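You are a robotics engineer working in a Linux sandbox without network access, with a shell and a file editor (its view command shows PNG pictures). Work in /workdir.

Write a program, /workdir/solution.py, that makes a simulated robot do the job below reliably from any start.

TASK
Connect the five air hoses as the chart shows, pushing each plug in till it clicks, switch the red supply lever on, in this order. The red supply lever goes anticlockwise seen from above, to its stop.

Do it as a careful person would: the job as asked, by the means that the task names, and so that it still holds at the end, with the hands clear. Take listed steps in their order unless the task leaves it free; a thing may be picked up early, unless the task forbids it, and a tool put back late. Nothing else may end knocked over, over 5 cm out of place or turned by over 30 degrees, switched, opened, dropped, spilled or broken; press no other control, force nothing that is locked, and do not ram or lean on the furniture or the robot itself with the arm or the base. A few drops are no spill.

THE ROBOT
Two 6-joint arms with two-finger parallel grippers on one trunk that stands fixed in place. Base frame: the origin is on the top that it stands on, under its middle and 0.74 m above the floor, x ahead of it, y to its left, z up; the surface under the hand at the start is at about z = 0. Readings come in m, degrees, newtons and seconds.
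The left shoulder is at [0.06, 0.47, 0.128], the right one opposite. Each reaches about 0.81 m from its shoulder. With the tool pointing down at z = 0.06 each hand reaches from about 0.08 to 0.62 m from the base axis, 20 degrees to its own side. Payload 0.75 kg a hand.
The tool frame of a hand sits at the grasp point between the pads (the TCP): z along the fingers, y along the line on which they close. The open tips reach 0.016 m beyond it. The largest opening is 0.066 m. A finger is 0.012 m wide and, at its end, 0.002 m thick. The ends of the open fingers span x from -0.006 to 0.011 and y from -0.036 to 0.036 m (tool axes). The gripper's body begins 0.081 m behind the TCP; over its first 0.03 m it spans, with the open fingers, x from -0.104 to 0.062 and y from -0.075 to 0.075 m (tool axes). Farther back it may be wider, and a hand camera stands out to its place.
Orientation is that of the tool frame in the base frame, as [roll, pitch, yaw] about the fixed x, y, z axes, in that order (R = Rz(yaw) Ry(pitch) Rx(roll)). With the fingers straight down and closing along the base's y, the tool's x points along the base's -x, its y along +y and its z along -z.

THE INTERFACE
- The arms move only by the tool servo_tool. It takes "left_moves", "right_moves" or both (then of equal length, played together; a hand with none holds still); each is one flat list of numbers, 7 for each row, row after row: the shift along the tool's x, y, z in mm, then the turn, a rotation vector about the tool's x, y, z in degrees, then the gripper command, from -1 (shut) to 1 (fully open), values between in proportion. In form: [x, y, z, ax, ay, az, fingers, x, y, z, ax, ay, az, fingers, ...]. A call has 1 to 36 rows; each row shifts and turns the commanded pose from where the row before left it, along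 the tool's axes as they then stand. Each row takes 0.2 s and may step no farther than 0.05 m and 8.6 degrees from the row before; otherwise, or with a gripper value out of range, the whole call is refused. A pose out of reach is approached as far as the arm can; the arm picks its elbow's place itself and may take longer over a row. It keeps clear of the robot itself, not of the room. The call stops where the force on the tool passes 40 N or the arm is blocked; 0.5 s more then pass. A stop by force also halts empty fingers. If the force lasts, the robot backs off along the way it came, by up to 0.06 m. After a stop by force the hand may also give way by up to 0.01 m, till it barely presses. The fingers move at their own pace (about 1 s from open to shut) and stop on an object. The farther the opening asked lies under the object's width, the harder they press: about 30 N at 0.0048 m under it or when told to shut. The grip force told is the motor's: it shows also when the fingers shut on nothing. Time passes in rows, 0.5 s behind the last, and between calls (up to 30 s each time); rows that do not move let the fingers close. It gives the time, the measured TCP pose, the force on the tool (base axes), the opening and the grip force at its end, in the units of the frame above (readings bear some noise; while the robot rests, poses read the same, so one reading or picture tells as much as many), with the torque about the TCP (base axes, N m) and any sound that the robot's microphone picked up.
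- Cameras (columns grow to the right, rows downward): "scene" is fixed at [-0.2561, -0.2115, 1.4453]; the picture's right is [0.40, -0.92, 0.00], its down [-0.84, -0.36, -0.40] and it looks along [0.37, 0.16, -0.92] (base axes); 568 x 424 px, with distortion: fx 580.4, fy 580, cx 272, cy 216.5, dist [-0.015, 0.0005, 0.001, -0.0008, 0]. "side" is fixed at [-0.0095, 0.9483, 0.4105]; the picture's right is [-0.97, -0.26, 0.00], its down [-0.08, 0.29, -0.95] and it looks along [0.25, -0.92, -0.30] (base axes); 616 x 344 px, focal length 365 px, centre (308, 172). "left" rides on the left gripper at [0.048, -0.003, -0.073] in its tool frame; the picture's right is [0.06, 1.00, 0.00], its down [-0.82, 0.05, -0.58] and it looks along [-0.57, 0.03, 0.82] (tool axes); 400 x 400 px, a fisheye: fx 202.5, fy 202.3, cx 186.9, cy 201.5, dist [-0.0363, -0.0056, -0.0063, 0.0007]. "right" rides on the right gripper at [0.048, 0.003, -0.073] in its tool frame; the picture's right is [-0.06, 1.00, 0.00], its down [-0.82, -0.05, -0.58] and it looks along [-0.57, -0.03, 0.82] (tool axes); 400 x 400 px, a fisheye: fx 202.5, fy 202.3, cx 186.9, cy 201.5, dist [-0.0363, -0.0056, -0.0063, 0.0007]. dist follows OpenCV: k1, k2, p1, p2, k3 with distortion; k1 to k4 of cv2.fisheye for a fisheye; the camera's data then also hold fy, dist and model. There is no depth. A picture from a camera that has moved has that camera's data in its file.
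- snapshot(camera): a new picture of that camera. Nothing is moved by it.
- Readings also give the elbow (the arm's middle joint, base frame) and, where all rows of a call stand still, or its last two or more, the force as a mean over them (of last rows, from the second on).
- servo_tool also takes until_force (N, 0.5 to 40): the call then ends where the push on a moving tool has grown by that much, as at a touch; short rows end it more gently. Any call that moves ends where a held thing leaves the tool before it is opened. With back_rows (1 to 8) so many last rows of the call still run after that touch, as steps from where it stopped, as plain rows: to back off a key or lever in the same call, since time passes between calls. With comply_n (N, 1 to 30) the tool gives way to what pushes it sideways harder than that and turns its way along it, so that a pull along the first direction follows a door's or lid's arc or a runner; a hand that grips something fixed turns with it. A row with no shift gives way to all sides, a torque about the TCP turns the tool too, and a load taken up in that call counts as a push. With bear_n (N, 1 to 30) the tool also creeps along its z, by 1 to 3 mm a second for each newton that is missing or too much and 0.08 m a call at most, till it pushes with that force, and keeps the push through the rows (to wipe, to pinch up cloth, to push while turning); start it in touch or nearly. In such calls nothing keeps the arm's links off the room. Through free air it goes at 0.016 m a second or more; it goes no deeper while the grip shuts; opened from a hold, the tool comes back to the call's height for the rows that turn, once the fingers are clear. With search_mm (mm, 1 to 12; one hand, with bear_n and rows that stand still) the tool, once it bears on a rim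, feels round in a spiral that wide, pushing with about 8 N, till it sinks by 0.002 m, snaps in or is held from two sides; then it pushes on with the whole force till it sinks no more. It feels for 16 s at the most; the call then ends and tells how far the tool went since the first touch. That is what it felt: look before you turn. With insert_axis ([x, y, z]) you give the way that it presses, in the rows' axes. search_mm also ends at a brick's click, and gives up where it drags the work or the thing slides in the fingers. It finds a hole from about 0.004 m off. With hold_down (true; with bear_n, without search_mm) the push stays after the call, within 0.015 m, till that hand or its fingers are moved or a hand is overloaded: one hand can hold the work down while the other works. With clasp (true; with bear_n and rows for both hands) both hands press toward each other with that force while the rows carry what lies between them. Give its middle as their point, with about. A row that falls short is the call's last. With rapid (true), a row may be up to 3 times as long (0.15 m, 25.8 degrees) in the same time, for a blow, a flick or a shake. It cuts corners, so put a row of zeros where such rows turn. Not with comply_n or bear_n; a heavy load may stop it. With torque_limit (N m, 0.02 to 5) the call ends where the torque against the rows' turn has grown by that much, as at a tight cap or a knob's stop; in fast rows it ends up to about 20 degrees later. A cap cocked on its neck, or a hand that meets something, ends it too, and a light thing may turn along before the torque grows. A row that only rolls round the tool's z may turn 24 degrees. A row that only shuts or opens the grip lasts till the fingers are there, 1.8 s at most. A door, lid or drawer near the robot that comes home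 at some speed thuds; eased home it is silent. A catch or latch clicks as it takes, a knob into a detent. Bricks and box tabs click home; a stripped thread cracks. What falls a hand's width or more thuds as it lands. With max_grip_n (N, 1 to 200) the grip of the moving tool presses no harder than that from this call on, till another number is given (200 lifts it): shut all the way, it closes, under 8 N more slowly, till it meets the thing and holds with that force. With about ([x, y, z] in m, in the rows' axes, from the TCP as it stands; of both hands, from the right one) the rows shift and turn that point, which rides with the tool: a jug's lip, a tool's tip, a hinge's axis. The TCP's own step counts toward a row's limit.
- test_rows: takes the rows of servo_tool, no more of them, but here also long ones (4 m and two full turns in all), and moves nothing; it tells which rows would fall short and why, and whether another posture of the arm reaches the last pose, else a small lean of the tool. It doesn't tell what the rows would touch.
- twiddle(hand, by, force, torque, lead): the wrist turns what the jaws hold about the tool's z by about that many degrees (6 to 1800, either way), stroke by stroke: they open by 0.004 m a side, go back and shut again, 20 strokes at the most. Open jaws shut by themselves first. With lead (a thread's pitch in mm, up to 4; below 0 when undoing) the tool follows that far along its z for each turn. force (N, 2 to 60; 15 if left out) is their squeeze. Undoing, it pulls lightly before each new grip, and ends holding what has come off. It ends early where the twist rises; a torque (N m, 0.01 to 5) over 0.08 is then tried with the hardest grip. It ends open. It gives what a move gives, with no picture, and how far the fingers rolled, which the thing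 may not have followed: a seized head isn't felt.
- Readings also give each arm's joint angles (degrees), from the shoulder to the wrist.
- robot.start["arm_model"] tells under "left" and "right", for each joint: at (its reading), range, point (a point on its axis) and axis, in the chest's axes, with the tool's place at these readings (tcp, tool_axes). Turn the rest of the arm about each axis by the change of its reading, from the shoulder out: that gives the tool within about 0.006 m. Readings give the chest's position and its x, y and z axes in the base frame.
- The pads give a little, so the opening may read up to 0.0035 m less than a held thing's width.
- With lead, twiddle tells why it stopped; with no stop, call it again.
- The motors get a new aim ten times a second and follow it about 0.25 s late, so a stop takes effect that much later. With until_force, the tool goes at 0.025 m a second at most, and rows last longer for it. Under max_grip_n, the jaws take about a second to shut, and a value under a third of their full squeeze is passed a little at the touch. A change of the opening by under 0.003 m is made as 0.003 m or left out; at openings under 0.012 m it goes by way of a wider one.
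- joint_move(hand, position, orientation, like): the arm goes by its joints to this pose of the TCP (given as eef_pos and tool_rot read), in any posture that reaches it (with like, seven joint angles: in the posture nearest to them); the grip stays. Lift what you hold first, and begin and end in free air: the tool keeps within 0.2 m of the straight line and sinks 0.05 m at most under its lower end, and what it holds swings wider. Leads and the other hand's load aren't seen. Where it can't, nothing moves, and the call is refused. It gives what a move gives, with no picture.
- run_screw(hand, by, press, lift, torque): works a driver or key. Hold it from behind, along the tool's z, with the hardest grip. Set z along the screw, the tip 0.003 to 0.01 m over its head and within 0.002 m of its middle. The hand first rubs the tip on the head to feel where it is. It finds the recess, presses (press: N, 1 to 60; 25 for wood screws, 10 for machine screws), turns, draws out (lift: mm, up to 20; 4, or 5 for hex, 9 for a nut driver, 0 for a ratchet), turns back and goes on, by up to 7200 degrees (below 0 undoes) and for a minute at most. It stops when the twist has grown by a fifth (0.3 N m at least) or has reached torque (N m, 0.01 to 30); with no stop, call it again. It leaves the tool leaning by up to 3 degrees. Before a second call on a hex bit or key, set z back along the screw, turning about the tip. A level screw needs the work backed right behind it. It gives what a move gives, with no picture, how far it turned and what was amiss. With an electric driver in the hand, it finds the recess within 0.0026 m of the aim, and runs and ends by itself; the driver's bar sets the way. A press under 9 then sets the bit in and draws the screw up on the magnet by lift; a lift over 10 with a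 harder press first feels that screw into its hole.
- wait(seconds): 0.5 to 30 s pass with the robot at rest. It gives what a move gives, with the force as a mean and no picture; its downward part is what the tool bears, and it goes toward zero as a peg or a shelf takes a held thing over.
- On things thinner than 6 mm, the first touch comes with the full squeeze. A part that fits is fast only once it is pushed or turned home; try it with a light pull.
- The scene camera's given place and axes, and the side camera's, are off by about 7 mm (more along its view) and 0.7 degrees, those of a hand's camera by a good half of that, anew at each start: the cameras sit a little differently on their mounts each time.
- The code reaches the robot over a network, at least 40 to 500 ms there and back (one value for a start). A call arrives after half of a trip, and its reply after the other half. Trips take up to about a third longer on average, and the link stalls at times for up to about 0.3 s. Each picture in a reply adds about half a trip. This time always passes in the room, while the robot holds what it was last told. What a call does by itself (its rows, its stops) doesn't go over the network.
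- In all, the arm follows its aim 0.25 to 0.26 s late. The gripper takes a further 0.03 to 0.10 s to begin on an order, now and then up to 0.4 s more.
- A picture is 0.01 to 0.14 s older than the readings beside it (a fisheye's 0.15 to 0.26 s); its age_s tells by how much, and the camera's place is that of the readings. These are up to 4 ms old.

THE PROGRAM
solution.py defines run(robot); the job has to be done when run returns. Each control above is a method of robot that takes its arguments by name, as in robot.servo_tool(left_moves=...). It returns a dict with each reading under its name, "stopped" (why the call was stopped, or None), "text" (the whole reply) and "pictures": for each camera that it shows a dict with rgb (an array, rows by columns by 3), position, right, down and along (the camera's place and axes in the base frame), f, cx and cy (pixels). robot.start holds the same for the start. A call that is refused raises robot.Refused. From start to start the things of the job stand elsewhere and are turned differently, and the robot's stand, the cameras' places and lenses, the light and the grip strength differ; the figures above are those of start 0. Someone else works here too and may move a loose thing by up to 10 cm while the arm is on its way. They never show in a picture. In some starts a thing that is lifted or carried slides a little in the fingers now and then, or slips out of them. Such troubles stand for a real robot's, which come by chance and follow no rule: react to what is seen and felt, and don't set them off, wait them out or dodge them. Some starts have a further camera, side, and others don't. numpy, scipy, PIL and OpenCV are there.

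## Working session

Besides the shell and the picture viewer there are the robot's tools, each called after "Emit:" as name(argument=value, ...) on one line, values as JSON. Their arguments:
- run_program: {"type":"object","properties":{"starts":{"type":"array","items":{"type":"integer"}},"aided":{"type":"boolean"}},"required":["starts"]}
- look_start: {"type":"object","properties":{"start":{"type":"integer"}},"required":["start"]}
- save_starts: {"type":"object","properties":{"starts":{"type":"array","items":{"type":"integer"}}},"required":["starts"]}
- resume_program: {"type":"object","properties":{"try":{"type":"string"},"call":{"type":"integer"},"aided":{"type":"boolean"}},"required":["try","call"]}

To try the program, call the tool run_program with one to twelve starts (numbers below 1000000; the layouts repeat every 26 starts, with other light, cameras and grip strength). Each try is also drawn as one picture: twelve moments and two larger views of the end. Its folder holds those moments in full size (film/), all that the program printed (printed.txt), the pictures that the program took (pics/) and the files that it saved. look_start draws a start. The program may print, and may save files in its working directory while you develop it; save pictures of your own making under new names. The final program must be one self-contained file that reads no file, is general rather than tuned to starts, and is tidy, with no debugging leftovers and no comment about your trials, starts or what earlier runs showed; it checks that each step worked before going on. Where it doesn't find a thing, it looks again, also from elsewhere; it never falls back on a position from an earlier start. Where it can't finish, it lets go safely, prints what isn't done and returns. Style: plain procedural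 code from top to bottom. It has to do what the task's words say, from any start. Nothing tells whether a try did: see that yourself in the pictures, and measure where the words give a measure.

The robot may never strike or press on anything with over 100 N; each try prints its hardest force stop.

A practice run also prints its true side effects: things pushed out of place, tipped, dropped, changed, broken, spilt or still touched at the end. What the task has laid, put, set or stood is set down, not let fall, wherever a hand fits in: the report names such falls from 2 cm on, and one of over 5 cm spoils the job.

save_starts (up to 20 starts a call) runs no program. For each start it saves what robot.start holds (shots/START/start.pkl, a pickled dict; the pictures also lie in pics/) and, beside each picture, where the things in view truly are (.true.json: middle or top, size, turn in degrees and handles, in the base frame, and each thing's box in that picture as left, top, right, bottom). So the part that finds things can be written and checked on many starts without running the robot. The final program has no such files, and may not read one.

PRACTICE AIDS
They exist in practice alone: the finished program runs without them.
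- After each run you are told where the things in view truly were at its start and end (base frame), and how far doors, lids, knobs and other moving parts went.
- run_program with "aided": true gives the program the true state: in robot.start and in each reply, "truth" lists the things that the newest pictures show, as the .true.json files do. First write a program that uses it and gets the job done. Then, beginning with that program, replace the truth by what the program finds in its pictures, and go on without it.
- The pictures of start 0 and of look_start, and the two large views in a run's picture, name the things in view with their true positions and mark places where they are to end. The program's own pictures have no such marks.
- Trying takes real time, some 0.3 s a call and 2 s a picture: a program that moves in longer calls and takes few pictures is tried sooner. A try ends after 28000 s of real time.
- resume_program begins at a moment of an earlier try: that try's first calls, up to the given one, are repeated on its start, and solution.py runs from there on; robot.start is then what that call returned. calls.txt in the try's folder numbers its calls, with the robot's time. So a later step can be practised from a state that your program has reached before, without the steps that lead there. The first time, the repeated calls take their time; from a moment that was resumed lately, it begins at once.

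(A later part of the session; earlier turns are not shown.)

```bash
cd /workdir && cat src/10_head.py src/20_vision.py
```

```text
"""Connect five air hoses as the chart shows, then switch the supply lever on.

Each hand first calibrates its joints and its camera on the ports, the plugs and its own
fingertips. Then, plug by plug: look, pick the plug from above, bring its stem onto the port's
axis by the hand camera, and push straight until it clicks. The lever comes last.
Lengths are in metres and angles in degrees; poses are true ones in the base frame.
"""
from types import SimpleNamespace as Record

import cv2
import numpy as np
from scipy.optimize import least_squares
from scipy.spatial.transform import Rotation

HANDS = ('left', 'right')
SIDE = {'left': 1, 'right': -1}

# Hue and saturation of the coloured hoses against the grey bench.
TINTS = {'green': (135, 0.53), 'blue': (218, 0.68), 'yellow': (45, 0.75), 'red': (1, 0.69)}
COLOURS = ('green', 'blue', 'yellow', 'red', 'black')

# The rail, measured from the point under the lever's pivot: x away from the robot, y to its left.
PORT_NAMES = ('START 2', 'START 1', 'SUPPLY P1', 'SUPPLY P2', 'MAIN 14', 'MAIN 1', 'MAIN 4', 'MAIN 2',
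              'CYLINDER A', 'CYLINDER B')
PORT_X, PORT_Z = -0.052, 0.045
PORT_Y = (0.1400, 0.0950, 0.0255, -0.0240, -0.0945, -0.1405, -0.1865, -0.2325, -0.3060, -0.4205)
PORT_DEPTH = 0.015
MAIN_VALVE = ((-0.042, -0.256, 0.016), (0.018, -0.072, 0.074))
RAIL_BOXES = (((-0.047, -0.545, 0.0), (0.030, 0.230, 0.015)),
              ((-0.042, -0.490, 0.0), (0.020, 0.165, 0.075)),
              ((-0.052, -0.431, 0.035), (-0.040, 0.150, 0.055)),
              ((-0.010, -0.046, 0.070), (0.010, 0.010, 0.099)),
              ((-0.020, 0.103, 0.070), (0.010, 0.133, 0.085)))
LEVER_Z, LEVER_LENGTH = 0.091, 0.044

# A plug, along its axis from the middle of its hexagonal body.
BODY_HALF, BODY_RADIUS, STEM_TIP, COLLAR_END, LYING_Z = 0.013, 0.0092, 0.029, -0.022, 0.008
HOSE_LENGTH, BEND_RADIUS = 0.335, 0.03
LANE_X = PORT_X - 0.21
LOOKOUT_PITCH = -18

# The hand, in the tool frame.
FULL_OPENING, FINGER_TIP_Z = 0.066, 0.016
FINGER_CORNERS = np.array([[0.009, -0.033, 0.016], [0.009, 0.033, 0.016]])
FINGER_ENDS = np.array([[x, y, FINGER_TIP_Z] for x in (-0.004, 0.009) for y in (-0.0102, 0.0102)])
GRIP_X = 0.003
JOINTS = [0, 1, 3, 4, 5, 6]
JOINT_STIFFNESS = np.array([70.0, 300.0, 330.0, 78.0, 130.0, 10.0])
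WRIST_TO_TCP, MAX_STRETCH, MAX_WRIST_TURN = 0.2, 0.578, 167


class Unfinished(Exception):
    """The job cannot be carried on."""


# ---------------------------------------------------------------- geometry

def unit(v):
    return v / np.linalg.norm(v, axis=-1, keepdims=True)


def wrapped(angle):
    return (angle + 180) % 360 - 180


def heading(yaw):
    return np.array([np.cos(np.radians(yaw)), np.sin(np.radians(yaw)), 0.0])


def bearing(v):
    return np.degrees(np.arctan2(v[1], v[0]))


def turn(vector):
    """Rotation matrix of a rotation vector given in radians."""
    return cv2.Rodrigues(np.asarray(vector, float))[0]


def turn_vector(matrix):
    return Rotation.from_matrix(matrix).as_rotvec()


def attitude(yaw, lean=0.0, pitch=0.0):
    """Axes whose x has this heading, rolled about x by lean and raised by pitch."""
    yaw, lean, pitch = np.radians([yaw, lean, pitch])
    return turn([0, 0, yaw]) @ turn([lean, 0, 0]) @ turn([0, -pitch, 0])


def tool_axes(angles):
    """The tool pointing down, its camera looking along the heading."""
    return attitude(*angles) * [-1, 1, -1]


def from_rail(rail, points):
    return np.asarray(points) @ attitude(rail[2]).T + [rail[0], rail[1], 0]


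def to_rail(rail, points):
    return (np.asarray(points) - [rail[0], rail[1], 0]) @ attitude(rail[2])


def port_place(rail, port):
    return from_rail(rail, [PORT_X, PORT_Y[port], PORT_Z])


def corners(box):
    return np.array([[box[i][0], box[j][1], box[k][2]] for i in (0, 1) for j in (0, 1) for k in (0, 1)])


def ring(x, radius, count=12, phase=0.0):
    """Points of a circle round the x axis."""
    a = np.radians(phase) + np.arange(count) * 2 * np.pi / count
    return np.c_[np.full(count, x), radius * np.cos(a), radius * np.sin(a)]


# ---------------------------------------------------------------- cameras

def camera_axes(cam):
    return np.array([cam['right'], cam['down'], cam['along']])


def project(cam, points):
    local = (np.asarray(points, float) - cam['position']) @ camera_axes(cam).T
    x, y, z = local[..., 0], local[..., 1], local[..., 2]
    k, r = cam.get('dist', np.zeros(5)), np.hypot(x, y) + 1e-12
    if cam.get('model') == 'fisheye':
        t = np.arctan2(r, z)
        s = t * np.polyval([k[3], k[2], k[1], k[0], 1], t * t) / r
    else:
        t = r / np.maximum(z, 1e-3)
        s = t * np.polyval([k[4], k[1], k[0], 1], t * t) / r
    return np.stack([cam['f'] * x * s + cam['cx'], cam.get('fy', cam['f']) * y * s + cam['cy']], -1)


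def pixels_per_metre(cam, point):
    return cam['f'] / np.linalg.norm(point - cam['position'])


def sample(cam, image, points):
    """The image's values where a grid of points is seen."""
    uv = project(cam, points).astype(np.float32)
    return cv2.remap(image, uv[..., 0], uv[..., 1], cv2.INTER_LINEAR)


def outline(cam, points):
    """Convex outline of these points in the picture."""
    uv = project(cam, points)
    return uv[cv2.convexHull(uv.astype(np.float32), returnPoints=False)[:, 0]]


def outside(polygon, pixels):
    """How far the pixels lie outside a convex outline; negative inside."""
    along = unit(np.roll(polygon, -1, 0) - polygon + 1e-9)
    normals = np.c_[along[:, 1], -along[:, 0]]
    return (pixels @ normals.T - (polygon * normals).sum(1)).max(-1)


# ---------------------------------------------------------------- the arms

def forward(arm, q):
    """Place, axes and Jacobian of the tool at these joint angles (radians)."""
    axes, shift, joint_points, joint_axes = np.eye(3), np.zeros(3), [], []
    for axis, point, change in zip(arm.joint_axes, arm.joint_points, q - arm.model_q):
        joint_points.append(axes @ point + shift)
        joint_axes.append(axes @ axis)
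        step = turn(axis * change)
        shift = axes @ (point - step @ point) + shift
        axes = axes @ step
    place = axes @ arm.model_place + shift
    jacobian = np.hstack([np.cross(joint_axes, place - np.array(joint_points)), joint_axes]).T
    return place, axes @ arm.model_axes, jacobian


def inverse(arm, place, axes, q):
    for _ in range(12):
        at, now, jacobian = forward(arm, q)
        error = np.r_[place - at, turn_vector(axes @ now.T)]
        if np.abs(error).max() < 2e-5:
            break
        step = np.linalg.solve(jacobian.T @ jacobian + 1e-5 * np.eye(6), jacobian.T @ error)
        q = q + step / max(1.0, np.abs(step).max() / 0.5)
    return q


def read_pose(reply, hand):
    axes = Rotation.from_euler('xyz', reply[hand + '_tool_rot'], degrees=True).as_matrix()
    return np.array(reply[hand + '_eef_pos']), axes


def take_readings(job, reply):
    job.reply = reply
    for arm in job.arms.values():
        rough = np.radians(reply[arm.hand + '_joint angles'])[JOINTS]
        arm.q = inverse(arm, *read_pose(reply, arm.hand), rough)
        arm.force = np.array(reply[arm.hand + '_ft_force'])
        arm.width = reply[arm.hand + '_gripper_width']


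def make_arm(start, hand):
    """errors: joint offsets, then the camera's shift and turn on its mount."""
    model, chest, cam = start['arm_model'][hand], np.array(start['chest position']), start['pictures'][hand]
    place, axes = read_pose(start, hand)
    model_axes = Rotation.from_matrix(np.array(model['tool_axes']).T).as_matrix()
    mount_axes = Rotation.from_matrix(camera_axes(cam) @ axes).as_matrix()
    return Record(hand=hand, side=SIDE[hand], model_q=np.radians(model['at'])[JOINTS],
                  joint_axes=unit(np.array(model['axis'])[JOINTS]),
                  joint_points=np.array(model['point'])[JOINTS] + chest,
                  shoulder=np.array(model['point'][1]) + chest,
                  model_place=np.array(model['tcp']) + chest, model_axes=model_axes,
                  mount_place=axes.T @ (cam['position'] - place), mount_axes=mount_axes,
                  errors=np.zeros(12), command=(place, axes), place=place, angles=np.zeros(3),
                  opening=FULL_OPENING, fingers=None, corner_pixels=None)


def tool_pose(arm):
    """Where the tool truly is, by the last readings."""
    return forward(arm, arm.q + arm.errors[:6])[:2]


def placed_camera(arm, cam, place, axes, errors):
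    """The hand's camera as it truly stands on a tool with this pose."""
    right, down, along = turn(errors[9:]) @ arm.mount_axes @ axes.T
    position = place + axes @ (arm.mount_place + errors[6:9] @ arm.mount_axes)
    return dict(cam, position=position, right=right, down=down, along=along, tool=(place, axes))


def true_camera(arm, cam, errors=None):
    errors = arm.errors if errors is None else errors
    return placed_camera(arm, cam, *forward(arm, cam['q'] + errors[:6])[:2], errors)


def snapshot(job, arm):
    cam = dict(job.robot.snapshot(camera=arm.hand)['pictures'][arm.hand], hand=arm.hand)
    axes = Rotation.from_matrix(camera_axes(cam).T @ arm.mount_axes).as_matrix()
    cam['q'] = inverse(arm, cam['position'] - axes @ arm.mount_place, axes, arm.q)
    cam['image'] = balanced(cam['rgb'])
    return true_camera(arm, cam)


def play(job, arm, poses, **options):
    """Run the hand through these commanded poses, one row each. Tells whether it got through."""
    grip = float(np.clip(2 * arm.opening / FULL_OPENING - 1, -1, 1))
    for first in range(0, len(poses), 36):
        rows = []
        for place, axes in poses[first:first + 36]:
            rows += [*(arm.command[1].T @ (place - arm.command[0]) * 1000),
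                     *np.degrees(turn_vector(arm.command[1].T @ axes)), grip]
            arm.command = (place, axes)
        rows = [round(float(value), 4) for value in rows]
        take_readings(job, job.robot.servo_tool(**{arm.hand + '_moves': rows}, **options))
        job.heard += str(job.reply.get('heard', ''))
        if job.reply['stopped']:
            arm.command = read_pose(job.reply, arm.hand)
            arm.place, arm.angles = tool_pose(arm)[0], measured_angles(arm)
            return False
    return True


def measured_angles(arm):
    axes = tool_pose(arm)[1] * [-1, 1, -1]
    yaw, lean, pitch = Rotation.from_matrix(axes).as_euler('ZXY', degrees=True)
    return np.array([arm.angles[0] + wrapped(yaw - arm.angles[0]), lean, -pitch])


def steps_between(start, end, step, degrees=8.0):
    """Commanded poses from one (excluded) to another, none farther than a row may go."""
    vector = turn_vector(end[1] @ start[1].T)
    count = int(np.ceil(max(np.linalg.norm(end[0] - start[0]) / step,
                            np.degrees(np.linalg.norm(vector)) / degrees, 1e-6)))
    return [(start[0] + (end[0] - start[0]) * t, turn(vector * t) @ start[1])
            for t in np.arange(1, count + 1) / count]


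def move(job, arm, *legs, rest=0, **options):
    """Take the tool along legs of (place, angles, metres a row), then keep still for rest rows."""
    poses, q = [arm.command], arm.q + arm.errors[:6]
    for place, angles, step in legs:
        place, angles = np.array(place, float), np.array(angles, float)
        count = int(np.ceil(max(np.linalg.norm(place - arm.place) / step,
                                np.linalg.norm(angles - arm.angles) / 7.5, 1e-6)))
        for t in np.arange(1, count + 1) / count:
            at, axes = arm.place + (place - arm.place) * t, tool_axes(arm.angles + (angles - arm.angles) * t)
            q = inverse(arm, at, axes, q)
            true, read = forward(arm, q), forward(arm, q - arm.errors[:6])
            poses += steps_between(poses[-1], (at + read[0] - true[0], read[1] @ true[1].T @ axes), 0.049, 8.5)
        arm.place, arm.angles = place, angles
    return play(job, arm, poses[1:] + poses[-1:] * rest, **options)


def set_fingers(job, arm, opening):
    arm.opening = opening
    play(job, arm, [arm.command])


# ---------------------------------------------------------------- seeing

def balanced(rgb):
    """The picture divided by the colour of the grey bench, which fills most of it."""
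    pixels = rgb[::3, ::3].reshape(-1, 3).astype(np.float32)
    top = pixels.max(1)
    grey = pixels[(top - pixels.min(1) < 0.22 * top) & (top > 0.55 * np.percentile(top, 88))]
    return rgb.astype(np.float32) / np.median(grey if len(grey) else pixels + 1, 0)


def colour_maps(image, reach):
    """For each hose colour, how much of every pixel has it. Black is told from what lies within reach px."""
    hue, saturation, value = cv2.split(cv2.cvtColor(cv2.GaussianBlur(image, (0, 0), 0.5), cv2.COLOR_RGB2HSV))
    strength = saturation * value / (value + 0.1)
    maps = {name: np.clip((strength / full - 0.15) / 0.7, 0, 1) * (np.abs(wrapped(hue - tint)) < 24)
            * np.clip((value - 0.25) / 0.15, 0, 1) for name, (tint, full) in TINTS.items()}
    size = 2 * int(reach) + 1
    around = cv2.morphologyEx(cv2.GaussianBlur(np.minimum(value, 1.1), (0, 0), 1.5), cv2.MORPH_CLOSE,
                              cv2.getStructuringElement(cv2.MORPH_ELLIPSE, (size, size)))
    maps['black'] = (np.clip((0.68 - value / np.sqrt(np.maximum(around, 0.05))) / 0.26, 0, 1) * (around > 0.45)
                     * np.clip((0.4 - strength) / 0.12, 0, 1))
    return maps


def peaks(score, least, apart):
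    """Places of the local maxima of a map, the highest first."""
    found, score = [], score.copy()
    while len(found) < 12:
        _, top, _, (column, row) = cv2.minMaxLoc(score)
        if top < least:
            break
        found.append((row, column))
        cv2.circle(score, (column, row), int(apart), -1.0, -1)
    return found


def plane_grid(origin, first, second, first_span, second_span, step):
    a, b = np.meshgrid(np.arange(*first_span, step), np.arange(*second_span, step), indexing='ij')
    return origin + a[..., None] * np.asarray(first) + b[..., None] * np.asarray(second)


def bench_grid(height, step):
    return plane_grid([0, 0, height], [1, 0, 0], [0, 1, 0], (-0.1, 0.7), (-0.7, 0.7), step)


def find_main_valve(cam):
    """A rough rail pose (x, y, heading) from the big blue block, or None."""
    low, high = np.array(MAIN_VALVE)
    grid = bench_grid(high[2] - 0.012, 0.002)
    blue = (sample(cam, colour_maps(cam['image'], 3)['blue'], grid) > 0.5).astype(np.uint8)
    blue = cv2.morphologyEx(cv2.morphologyEx(blue, cv2.MORPH_OPEN, np.ones((5, 5))), cv2.MORPH_CLOSE, np.ones((9, 9)))
    count, labels, stats, _ = cv2.connectedComponentsWithStats(blue)
    if count < 2:
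        return None
    points = grid[labels == 1 + stats[1:, 4].argmax()][:, :2]
    middle, sides, angle = cv2.minAreaRect(points.astype(np.float32))
    yaw = (angle + (90 if sides[0] > sides[1] else 0) + 90) % 180 - 90
    if not 0.85 < max(sides) / (high[1] - low[1]) < 1.35 or not 0.04 < min(sides) < 0.13:
        return None
    return np.r_[middle - (attitude(yaw) @ (low + high) / 2)[:2], yaw]


def find_bores(cam, rail, around, sideways, upright):
    """Dark bores in blue collars on the ports' plane near a point: (place, pixel, score), best first."""
    step, edge = 0.0004, 16
    spans = [(-half - edge * step, half + (edge + 0.5) * step) for half in (upright, sideways)]
    grid = plane_grid(around, [0, 0, 1], heading(rail[2] + 90), *spans, step)
    face = sample(cam, cam['image'], grid)
    radius = (np.hypot(*np.mgrid[-edge:edge + 1, -edge:edge + 1]) * step).astype(np.float32)
    pattern, within = np.clip((radius - 0.0023) / 0.0014, 0, 1), (radius < 0.006).astype(np.float32)
    blueness = face[..., 2] - face[..., 0]
    score = sum(np.nan_to_num(cv2.matchTemplate(layer, pattern, cv2.TM_CCOEFF_NORMED, mask=within), 0, 0, 0, 0)
                for layer in (blueness, face[..., 2])) / 2
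    collar = cv2.matchTemplate(blueness, pattern * within / (pattern * within).sum(), cv2.TM_CCORR)
    score = (score * (collar > 0.15)).astype(np.float32)
    found = []
    for row, column in peaks(score, 0.58, 0.012 / step):
        window = np.s_[max(row - 3, 0):row + 4, max(column - 3, 0):column + 4]
        weight = np.maximum(score[window] - 0.85 * score[row, column], 0)[..., None]
        place = (grid[edge:-edge, edge:-edge][window] * weight).sum((0, 1)) / weight.sum()
        found.append((place, project(cam, place), score[row, column]))
    return found


def learn_fingers(arm, cams):
    """The open fingers are what stays dark in all pictures; their corners locate the camera."""
    light = np.percentile([cv2.GaussianBlur(cam['image'].max(2), (0, 0), 0.6) for cam in cams], 85, axis=0)
    light = light.astype(np.float32)
    arm.fingers = cv2.dilate((light < 0.6).astype(np.uint8), np.ones((5, 5))) > 0
    on_tool = placed_camera(arm, cams[0], np.zeros(3), np.eye(3), np.zeros(12))
    arm.corner_pixels = []
    for side, (u, v) in zip((-1, 1), project(on_tool, FINGER_CORNERS).astype(int)):
        patch = cv2.resize(light[v - 28:v + 28, u - 28:u + 28], None, fx=4, fy=4)
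        dark = patch < (np.percentile(patch, 4) + np.percentile(patch, 70)) / 2
        labels = cv2.connectedComponents(cv2.morphologyEx(dark.astype(np.uint8), cv2.MORPH_OPEN, np.ones((3, 3))))[1]
        rows, columns = np.nonzero(labels == 1 + np.bincount(labels[-1], minlength=2)[1:].argmax())
        corner = (rows + 0.8 * side * columns).argmin()
        arm.corner_pixels.append((np.array([columns[corner], rows[corner]]) + 0.5) / 4 - 0.5 + [u - 28, v - 28])


def free_view(job, cam):
    """Which pixels can show the open bench: not the fingers, the rail, seated plugs or the robot."""
    hidden = job.arms[cam['hand']].fingers.astype(np.uint8)
    solids = [from_rail(job.rail, corners(((low[0], y, low[2]), (high[0], min(y + 0.05, high[1]), high[2]))))
              for low, high in RAIL_BOXES for y in np.arange(low[1], high[1], 0.05)]
    solids += [port_place(job.rail, port) + corners(((-0.032, -0.012, -0.01), (0, 0.012, 0.01))) @ attitude(job.rail[2]).T
               for port in job.seated]
    for (x, y), radius, top in robot_posts(job):
        solids.append(np.vstack([ring(z, radius)[:, [1, 2, 0]] for z in (0, top)]) + [x, y, 0])
    for solid in solids:
        if (unit(solid - cam['position']) @ cam['along']).min() > 0.1:
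            cv2.fillConvexPoly(hidden, np.round(outline(cam, solid)).astype(np.int32), 1)
    return (hidden == 0).astype(np.float32)


def robot_posts(job):
    """The robot's own feet as upright cylinders: (middle, radius, top)."""
    posts = [((0.0, 0.0), 0.040, 0.035), ((0.0, 0.0), 0.028, 0.09), ((-0.015, 0.0), 0.02, 0.3)]
    for arm in job.arms.values():
        posts += [(arm.shoulder[:2], 0.100, 0.012), (arm.shoulder[:2], 0.065, 0.16)]
    return posts


def fit_plug(cam, seen, trust, pose_of, guess, spread):
    """Fit the outline of a plug's body to a colour map. pose_of turns the numbers into place and axes."""
    body = np.vstack([ring(x, BODY_RADIUS, 6) for x in (-BODY_HALF, BODY_HALF)])
    metal = [np.vstack([ring(-BODY_HALF, 0.005), ring(COLLAR_END - 0.01, 0.004)]),
             np.vstack([ring(BODY_HALF, 0.003), ring(STEM_TIP, 0.003)])]

    def shape(points, numbers):
        place, axes = pose_of(numbers)
        return outline(cam, place + points @ axes.T)

    numbers = guess = np.array(guess, float)
    for softness in (2.0, 1.0):
        border = shape(body, numbers)
        low = np.clip(border.min(0) - 8, 0, None).astype(int)
        high = np.minimum(border.max(0) + 9, seen.shape[::-1]).astype(int)
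        pixels = np.mgrid[low[0]:max(high[0], low[0]), low[1]:max(high[1], low[1])].reshape(2, -1).T
        pixels = pixels[outside(border, pixels) < 3.5 * softness]
        weight = trust[pixels[:, 1], pixels[:, 0]].copy()
        place, axes = pose_of(numbers)
        ahead = (cam['position'] - place) @ axes[:, 0]
        for part, in_front in zip(metal, (ahead < -BODY_HALF, ahead > BODY_HALF)):
            weight[(outside(shape(part, numbers), pixels) < 1) & (in_front | (outside(border, pixels) > 2))] = 0
        value = seen[pixels[:, 1], pixels[:, 0]]
        if weight.sum() < 30:
            return numbers, 1.0

        def misfit(trial):
            model = 0.5 - 0.5 * np.tanh(outside(shape(body, trial), pixels) / softness)
            return np.r_[(model - value) * weight / 0.3, (trial - guess) / spread]

        result = least_squares(misfit, numbers, x_scale=spread, diff_step=None, max_nfev=15, ftol=1e-3)
        numbers = result.x
    return numbers, 0.3 * np.sqrt((result.fun[:len(weight)] ** 2).sum() / (weight ** 2).sum())


def hose_evidence(cam, seen, place, yaw):
    """How clearly a hose leaves a lying plug backward, straight or bent."""
    length, bend = np.meshgrid(np.arange(0.005, 0.035, 0.002), np.arange(-30.0, 30.1, 2.5))
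    local = np.stack([COLLAR_END - length * np.sinc(bend * length / np.pi), bend * length ** 2 / 2,
                      -np.minimum(length / 10, 0.004)], -1)
    return max(sample(cam, seen, place + (local + [0, side, 0]) @ attitude(yaw).T).mean(1).max()
               for side in (-0.002, 0, 0.002))


def find_plugs(job, cam, colours=COLOURS):
    """The plugs that lie on the bench in a hand camera's picture, taken with open fingers."""
    step, height = 0.0015, cam['position'][2]
    maps, free = colour_maps(cam['image'], 0.024 * cam['f'] / height), free_view(job, cam)
    cam['maps'], cam['free'] = maps, free
    things = np.minimum(sum(maps.values()), 1) * free
    span = (-min(1.4 * height, 0.5), min(1.4 * height, 0.5))
    grid = plane_grid([*cam['position'][:2], LYING_Z], [1, 0, 0], [0, 1, 0], span, span, step)
    on_bench = (to_rail(job.rail, grid)[..., 0] < 0.04) & (np.abs(grid[..., 1]) < 0.62) & (grid[..., 0] > -0.08)
    disc = cv2.getStructuringElement(cv2.MORPH_ELLIPSE, (11, 11)).astype(np.float32)
    plugs = []
    for colour in colours:
        seen = maps[colour] * free
        trust = free * (sum(maps[other] for other in TINTS if other != colour) < 0.4)
        plan = sample(cam, seen, grid) * on_bench
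        for spot in peaks(cv2.filter2D(plan.astype(np.float32), -1, disc / disc.sum()), 0.55, 0.022 / step):
            plug = examine_plug(cam, seen, trust, grid[spot])
            if plug and all(np.linalg.norm(plug.place - other.place) > 0.012 for other in plugs):
                plug.colour = colour
                plug.clutter = clutter_round(cam, plug, things, things - seen)
                plugs.append(plug)
    return plugs


def examine_plug(cam, seen, trust, spot):
    """The plug at a blob of its colour, or None where the blob is something else."""
    box = plane_grid(np.zeros(3), [1, 0, 0], [0, 1, 0], (-0.012, 0.0125), (-0.007, 0.0075), 0.002)
    yaws = np.arange(0, 360, 10)
    rating = [sample(cam, seen, spot + box @ attitude(yaw).T).mean() + 0.4 * hose_evidence(cam, seen, spot, yaw)
              for yaw in yaws]

    def pose_of(numbers):
        lying = np.array([numbers[0], numbers[1], LYING_Z])
        return lying + unit(cam['position'] - lying) * numbers[3], attitude(numbers[2])

    numbers, misfit = fit_plug(cam, seen, trust, pose_of, [spot[0], spot[1], yaws[np.argmax(rating)], 0.0],
                               np.array([0.004, 0.004, 12.0, 0.002]))
    place, yaw = np.array([numbers[0], numbers[1], LYING_Z]), numbers[2]
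    behind, before = hose_evidence(cam, seen, place, yaw), hose_evidence(cam, seen, place, yaw + 180)
    visible = sample(cam, trust, place + 1.3 * box @ attitude(yaw).T).mean()
    if misfit > 0.3 or visible < 0.55 or max(behind, before) < 0.15:
        return None
    return Record(place=place, yaw=wrapped(yaw + (180 if before > behind else 0)), misfit=misfit,
                  sure=abs(behind - before), visible=visible, raised=numbers[3], pixel=project(cam, place),
                  sharpness=pixels_per_metre(cam, place) * (1 - 2 * misfit) * visible ** 2)


NEAR_PLUG = plane_grid(np.zeros(3), [1, 0, 0], [0, 1, 0], (-0.03, 0.0305), (-0.04, 0.0405), 0.001)


def clutter_round(cam, plug, things, foreign):
    """What lies on NEAR_PLUG besides the plug itself: hoses count 1, other plugs 5."""
    x, y = NEAR_PLUG[..., 0], NEAR_PLUG[..., 1]
    grid = plug.place + NEAR_PLUG @ attitude(plug.yaw).T
    own = (np.abs(y) < BODY_RADIUS + 0.003) & (x < BODY_HALF + 0.004) | (np.abs(y) < 0.005)
    clutter = np.where(own, sample(cam, foreign, grid), sample(cam, things, grid - [0, 0, 0.004]))
    solid = cv2.morphologyEx((clutter > 0.5).astype(np.uint8), cv2.MORPH_OPEN, np.ones((8, 8)))
    return clutter + 4 * solid


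def finger_points(opening, side):
    """Points on one finger's hull, in the tool frame."""
    return np.array([[0.0025 + front * min(0.0065 + 0.31 * up, 0.024),
                      side * (opening / 2 + outer * min(0.002 + 0.36 * up, 0.017)), FINGER_TIP_Z - up]
                     for up in (0, 0.008, 0.016, 0.026, 0.038, 0.05, 0.075) for front in (-1, 1) for outer in (0, 1)])


def held_axes(numbers):
    """A held plug's axes in the tool frame, for its yaw and for the tool's pitch that would level it."""
    return (attitude(numbers[3], 0, -numbers[4]).T * [-1, 1, -1]).T


def see_held_plug(arm, cam, held):
    """Bring the plug's pose in the fingers up to date. Tells whether the plug was seen there."""
    on_tool = placed_camera(arm, cam, np.zeros(3), np.eye(3), arm.errors)
    seen = colour_maps(cam['image'], 45)[held.colour]
    trust = np.ones_like(seen)
    if held.colour == 'black':
        for side in (-1, 1):
            hull = outline(on_tool, finger_points(2 * BODY_RADIUS - 0.003, side)[:24] + [0.001, 0, 0.001])
            cv2.fillConvexPoly(trust, np.round(hull).astype(np.int32), 0)
    numbers = held.numbers
    for spread in (0.008, 0.003):
        numbers, misfit = fit_plug(on_tool, seen, trust, lambda n: (n[:3], held_axes(n)),
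                                   np.r_[numbers[:2], held.numbers[2:]], np.array([spread, 0.001, 0.0003, 1.0, 0.6]))
    held.numbers, held.misfit = numbers, misfit
    return misfit < 0.3


def stem_tip(arm, held):
    place, axes = tool_pose(arm)
    return place + axes @ (held.numbers[:3] + STEM_TIP * held_axes(held.numbers)[:, 0])
```

```bash
cd /workdir && cat src/30_calib.py src/40_plan.py
```

```text
# ---------------------------------------------------------------- calibration

ERROR_SPREAD = np.r_[np.radians([0.8, 0.7, 0.7, 2.0, 2.0, 2.5]), 0.004, 0.004, 0.006, np.radians([0.5] * 3)]


def calibrate(job):
    """Adjust both arms' errors, the rail's pose and the places of lying plugs to all sightings."""
    arms = [job.arms[hand] for hand in HANDS]
    guess = np.r_[arms[0].errors, arms[1].errors, job.rail, np.ravel([place[:2] for place in job.marks])]
    expected = np.r_[np.zeros(24), guess[24:]]
    spread = np.r_[ERROR_SPREAD, ERROR_SPREAD, 0.03, 0.03, 4.0, np.full(len(guess) - 27, 0.03)]
    ports = [[PORT_X, y, PORT_Z] for y in PORT_Y]
    known = {}

    def misfit(numbers):
        marks = numbers[27:].reshape(-1, 2)
        places = np.vstack([from_rail(numbers[24:27], ports), np.c_[marks, np.full(len(marks), LYING_Z)]])
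        parts = []
        for arm, errors in zip(arms, numbers[:24].reshape(2, 12)):
            views = [view for view in job.views if view.cam['hand'] == arm.hand]
            key = (arm.hand, errors.tobytes())
            if key not in known:
                known[key] = [true_camera(arm, view.cam, errors) for view in views]
            for view, cam in zip(views, known[key]):
                parts.append((project(cam, places[view.marks]) - view.pixels) / view.blur)
            if arm.corner_pixels and views:
                on_tool = placed_camera(arm, views[0].cam, np.zeros(3), np.eye(3), errors)
                parts.append((project(on_tool, FINGER_CORNERS) - arm.corner_pixels) / 0.5)
        pixels = np.concatenate([part.ravel() for part in parts])
        return np.r_[pixels / (1 + (pixels / 2.5) ** 2) ** 0.3, (numbers - expected) / spread]

    numbers = least_squares(misfit, guess, x_scale=spread, max_nfev=25, ftol=1e-4).x
    arms[0].errors, arms[1].errors, job.rail = numbers[:12], numbers[12:24], numbers[24:27]
    job.marks = [np.r_[xy, LYING_Z] for xy in numbers[27:].reshape(-1, 2)]


def add_view(job, cam, marks, pixels, blur):
    """Note where landmarks were seen: the ports come first in their numbering, then job.marks."""
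    if len(marks):
        job.views.append(Record(cam=cam, marks=list(marks), pixels=np.array(pixels), blur=blur))


def sight_ports(job, cam):
    """Note the bores that a picture shows between the fingers."""
    ports, pixels = [], []
    for port in range(len(PORT_Y)):
        place = port_place(job.rail, port)
        if port not in job.seated and abs(unit(place - cam['position']) @ cam['right']) < 0.5:
            for _, pixel, score in find_bores(cam, job.rail, place, 0.016, 0.016)[:1]:
                if score > 0.68:
                    ports.append(port)
                    pixels.append(pixel)
    add_view(job, cam, ports, pixels, 0.5)
    return len(ports)


def sight_valve_end(job, cam, ports):
    """Tell two neighbouring ports by this: only one of them sits on the blue block."""
    middle = (port_place(job.rail, ports[0]) + port_place(job.rail, ports[1])) / 2
    bores = [bore for bore in find_bores(cam, job.rail, middle, 0.1, 0.035) if bore[2] > 0.68]
    bores.sort(key=lambda bore: -to_rail(job.rail, bore[0])[1])
    blue = colour_maps(cam['image'], 3)['blue']
    beside = np.array([[[0.01, y, z] for y in (-0.014, 0.014) for z in (-0.008, 0.0)]]) @ attitude(job.rail[2]).T
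    on_blue = [sample(cam, blue, bore[0] + beside).mean() > 0.4 for bore in bores]
    wanted = [MAIN_VALVE[0][1] < PORT_Y[port] < MAIN_VALVE[1][1] for port in ports]
    for i in range(len(bores) - 1):
        gap = np.linalg.norm(bores[i][0] - bores[i + 1][0]) / (PORT_Y[ports[0]] - PORT_Y[ports[1]])
        if on_blue[i:i + 2] == wanted and 0.7 < gap < 1.4:
            add_view(job, cam, ports, [bores[i][1], bores[i + 1][1]], 0.5)
            return True
    return False


def look_from(job, arm, place, yaw=0.0, pitch=0.0):
    """Go there over the top of everything with open fingers and take a picture."""
    arm.opening, angles = FULL_OPENING, (yaw, 0, pitch)
    legs = [(place, angles, 0.045)]
    if min(arm.place[2], place[2]) < 0.13 and np.linalg.norm((arm.place - place)[:2]) > 0.16:
        legs = [([*arm.place[:2], max(arm.place[2], 0.15)], arm.angles, 0.045),
                ([*place[:2], max(place[2], 0.15)], angles, 0.045)] + legs
    move(job, arm, *legs, rest=2)
    return snapshot(job, arm)


def lookout(arm):
    """Where a hand waits out of the other's way and sees its half of the bench."""
    return np.array([0.27, 0.26 * arm.side, 0.28])


def find_rail(job):
    for arm in job.arms.values():
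        move(job, arm, ([0.24, 0.33 * arm.side, 0.33], (0, 0, 0), 0.045))
    scene = dict(job.robot.snapshot(camera='scene')['pictures']['scene'])
    job.scene = dict(scene, image=balanced(scene['rgb']))
    job.rail = find_main_valve(job.scene)
    for place in ([0.30, 0.08, 0.3], [0.38, 0.12, 0.32], [0.24, 0.02, 0.3]):
        if job.rail is None:
            job.rail = find_main_valve(look_from(job, job.arms['left'], np.array(place)))
    if job.rail is None:
        raise Unfinished('the valve rail was not found')


def survey(job):
    """Calibrate each hand along its part of the rail, then on the plugs seen from several sides."""
    pictures = []
    for arm, ends, others in ((job.arms['left'], (3, 4), (0, 2, 5)), (job.arms['right'], (7, 8), (9, 6))):
        def before(y, back, height):
            place = from_rail(job.rail, [PORT_X - back, y, height])
            return within_reach(arm, place)

        middle, cams = (PORT_Y[ends[0]] + PORT_Y[ends[1]]) / 2, []
        for aside, back in ((0, 0.09), (0.03, 0.11), (-0.03, 0.11), (0, 0.07), (0.06, 0.09), (-0.06, 0.09)):
            cams.append(look_from(job, arm, before(middle + aside, back, 0.085), job.rail[2]))
            if sight_valve_end(job, cams[-1], ends):
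                break
        else:
            raise Unfinished('the ports were not found')
        calibrate(job)
        stops = [(PORT_Y[port], 0.06, 0.07, 0) for port in others[::-1]]
        stops += [(PORT_Y[others[0]] - 0.05 * arm.side, 0.14, 0.13, -25), (middle, 0.14, 0.13, 25)]
        for y, back, height, yaw in stops:
            cams.append(look_from(job, arm, before(y, back, height), job.rail[2] + yaw * arm.side))
            if sight_ports(job, cams[-1]):
                calibrate(job)
        for x, y, yaw in ((0.2, 0.06, 100), (0.2, 0.1, -10), (0.22, 0.3, -100)):
            cams.append(look_from(job, arm, np.array([x, y * arm.side, 0.2]), yaw * arm.side))
        cams.append(look_from(job, arm, lookout(arm), 0, LOOKOUT_PITCH))
        learn_fingers(arm, cams)
        calibrate(job)
        pictures += cams
    colours = []
    for cam in pictures:
        cam = true_camera(job.arms[cam['hand']], cam)
        plugs = [plug for plug in find_plugs(job, cam) if plug.visible > 0.9 and plug.misfit < 0.2]
        marks = []
        for plug in plugs:
            near = [i for i, place in enumerate(job.marks)
                    if colours[i] == plug.colour and np.linalg.norm(place - plug.place) < 0.03]
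            if not near:
                colours.append(plug.colour)
                job.marks.append(plug.place)
            marks.append(len(PORT_Y) + (near[0] if near else len(colours) - 1))
        add_view(job, cam, marks, [plug.pixel for plug in plugs], 0.7)
    calibrate(job)
    return pictures


def within_reach(arm, place):
    """The place, drawn toward the shoulder as far as an upright tool needs it."""
    offset = (place - arm.shoulder)[:2]
    limit = np.sqrt((MAX_STRETCH - 0.01) ** 2 - (place[2] + WRIST_TO_TCP - arm.shoulder[2]) ** 2)
    return np.r_[arm.shoulder[:2] + offset * min(1, limit / np.linalg.norm(offset)), place[2]]


def begin(robot):
    job = Record(robot=robot, arms={hand: make_arm(robot.start, hand) for hand in HANDS}, heard='',
                 rail=None, views=[], marks=[], seated={})
    take_readings(job, robot.start)
    return job


# ---------------------------------------------------------------- planning a grasp

HAND_BODY = np.array([[x, y, z] for x in (-0.104, -0.05, 0.0, 0.062) for y in (-0.075, -0.03, 0.03, 0.075)
                      for z in (-0.081, -0.14)] + [[x, y, -0.064] for x in (0.03, 0.07) for y in (-0.022, 0.022)])


def hand_points(opening):
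    return np.vstack([finger_points(opening, -1), finger_points(opening, 1), HAND_BODY])


def seated_box(port):
    low = np.array([PORT_X + COLLAR_END - BODY_HALF, PORT_Y[port] - BODY_RADIUS, PORT_Z - BODY_RADIUS])
    return low, np.array([PORT_X, PORT_Y[port] + BODY_RADIUS, PORT_Z + BODY_RADIUS])


def rail_clearance(job, points):
    """How near the points come to the rail and the plugs seated in it."""
    boxes = np.array(list(RAIL_BOXES) + [seated_box(port) for port in job.seated])
    local = to_rail(job.rail, points)[:, None]
    beyond = np.maximum(boxes[:, 0] - local, local - boxes[:, 1])
    return (np.linalg.norm(np.maximum(beyond, 0), axis=2) + np.minimum(beyond.max(2), 0)).min()


def robot_clearance(job, points):
    return min(np.maximum(np.linalg.norm(points[:, :2] - middle, axis=1) - radius, points[:, 2] - top).min()
               for middle, radius, top in robot_posts(job))


def reach_left(arm, place, angles):
    """How much farther the arm could stretch at this pose; below zero where it cannot get there."""
    wrist = place - WRIST_TO_TCP * tool_axes(angles)[:, 2] - arm.shoulder
    if abs(angles[0] - bearing(wrist)) > MAX_WRIST_TURN or np.hypot(*wrist[:2]) < 0.13 or abs(bearing(wrist)) > 140:
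        return -1.0
    return MAX_STRETCH - np.linalg.norm(wrist)


def grip_place(place, angles):
    """Where the tool stands when it holds a plug lying there, with the lower fingertip on the bench."""
    axes = tool_axes(angles)
    height = -(FINGER_ENDS @ axes[2]).min()
    along = (LYING_Z - height - axes[2, 0] * GRIP_X) / axes[2, 2]
    return np.r_[place[:2], LYING_Z] - axes @ [GRIP_X, 0, along]


def seating_lean(job, arm, port, pitch):
    """The least lean with which this arm reaches the port holding a plug at this pitch, or None."""
    for lean in (0, 5, 10, 15):
        angles = (job.rail[2], -lean * arm.side, pitch)
        if reach_left(arm, port_place(job.rail, port) - 0.01 * heading(job.rail[2]), angles) > 0.012:
            return -lean * arm.side
    return None


def clutter_cost(plug, opening, skew):
    """How much of other things the fingers would land on or sweep in."""
    local = NEAR_PLUG @ attitude(skew)
    x, y = np.abs(local[..., 0]), np.abs(local[..., 1])
    swept = (x < 0.011) & (y < opening / 2 + 0.004)
    brushed = (x < 0.014) & (y < opening / 2 + 0.009) & (plug.clutter > 2)
    return plug.clutter[swept | brushed].sum() / 30


def grasps(job, arm, plug, end, port=None):
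    """The ways in which this arm can take the plug, cheapest first; with a port, only those that can seat it.

    end is 1 for the hose's left end and -1 for its right one. A grasp's yaw is the plug's heading counted
    so that turning it to zero bends the hose into a plain U.
    """
    yaw = job.rail[2] + 120 * end + wrapped(plug.yaw - job.rail[2] - 120 * end)
    pitches = (10, 0, 20) if port is not None else (10, 0, -15, 20)
    found = []
    for pitch in pitches:
        seat_lean = 0 if port is None else seating_lean(job, arm, port, pitch)
        if seat_lean is None:
            continue
        for offset in ((0,) if port is not None else (0, -180, 180, -360, 360)):
            for skew in (0, -10, 10, -20, 20):
                for lean in (0, -12, 12) + ((-24, 24) if port is None else ()):
                    angles = np.array([yaw + offset + skew, lean, pitch])
                    place = grip_place(plug.place, angles)
                    reach = min(reach_left(arm, place + [0, 0, up], angles) for up in (0, 0.06))
                    if reach < 0.004:
                        continue
                    cost = (abs(pitch - 10) / 25 + abs(seat_lean) / 15 + (skew / 15) ** 2 + (lean / 12) ** 2
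                            + 0.3 * (offset != 0) + max(0.02 - reach, 0) * 40)
                    for opening in (0.038, 0.031, 0.026):
                        if opening < 0.024 + 0.0006 * abs(skew):
                            continue
                        found.append(Record(arm=arm, angles=angles, place=place, opening=opening, yaw=yaw,
                                            reversed=offset % 360 != 0, port=port, plug=plug,
                                            cost=cost + (0.038 - opening) ** 2 / 0.00015, skew=skew))
    found.sort(key=lambda grasp: grasp.cost)
    best, clutter = [], {}
    for grasp in found:
        if best and grasp.cost > best[0].cost + 1.5:
            break
        points = grasp.place + hand_points(grasp.opening) @ tool_axes(grasp.angles).T
        room = min(rail_clearance(job, points), robot_clearance(job, points) - 0.008)
        if room > 0.002:
            key = grasp.opening, grasp.skew
            if key not in clutter:
                clutter[key] = clutter_cost(plug, *key)
            grasp.clutter = clutter[key]
            grasp.cost += grasp.clutter + max(0.008 - room, 0) * 200
            best = sorted(best + [grasp], key=lambda other: other.cost)
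    return best
```

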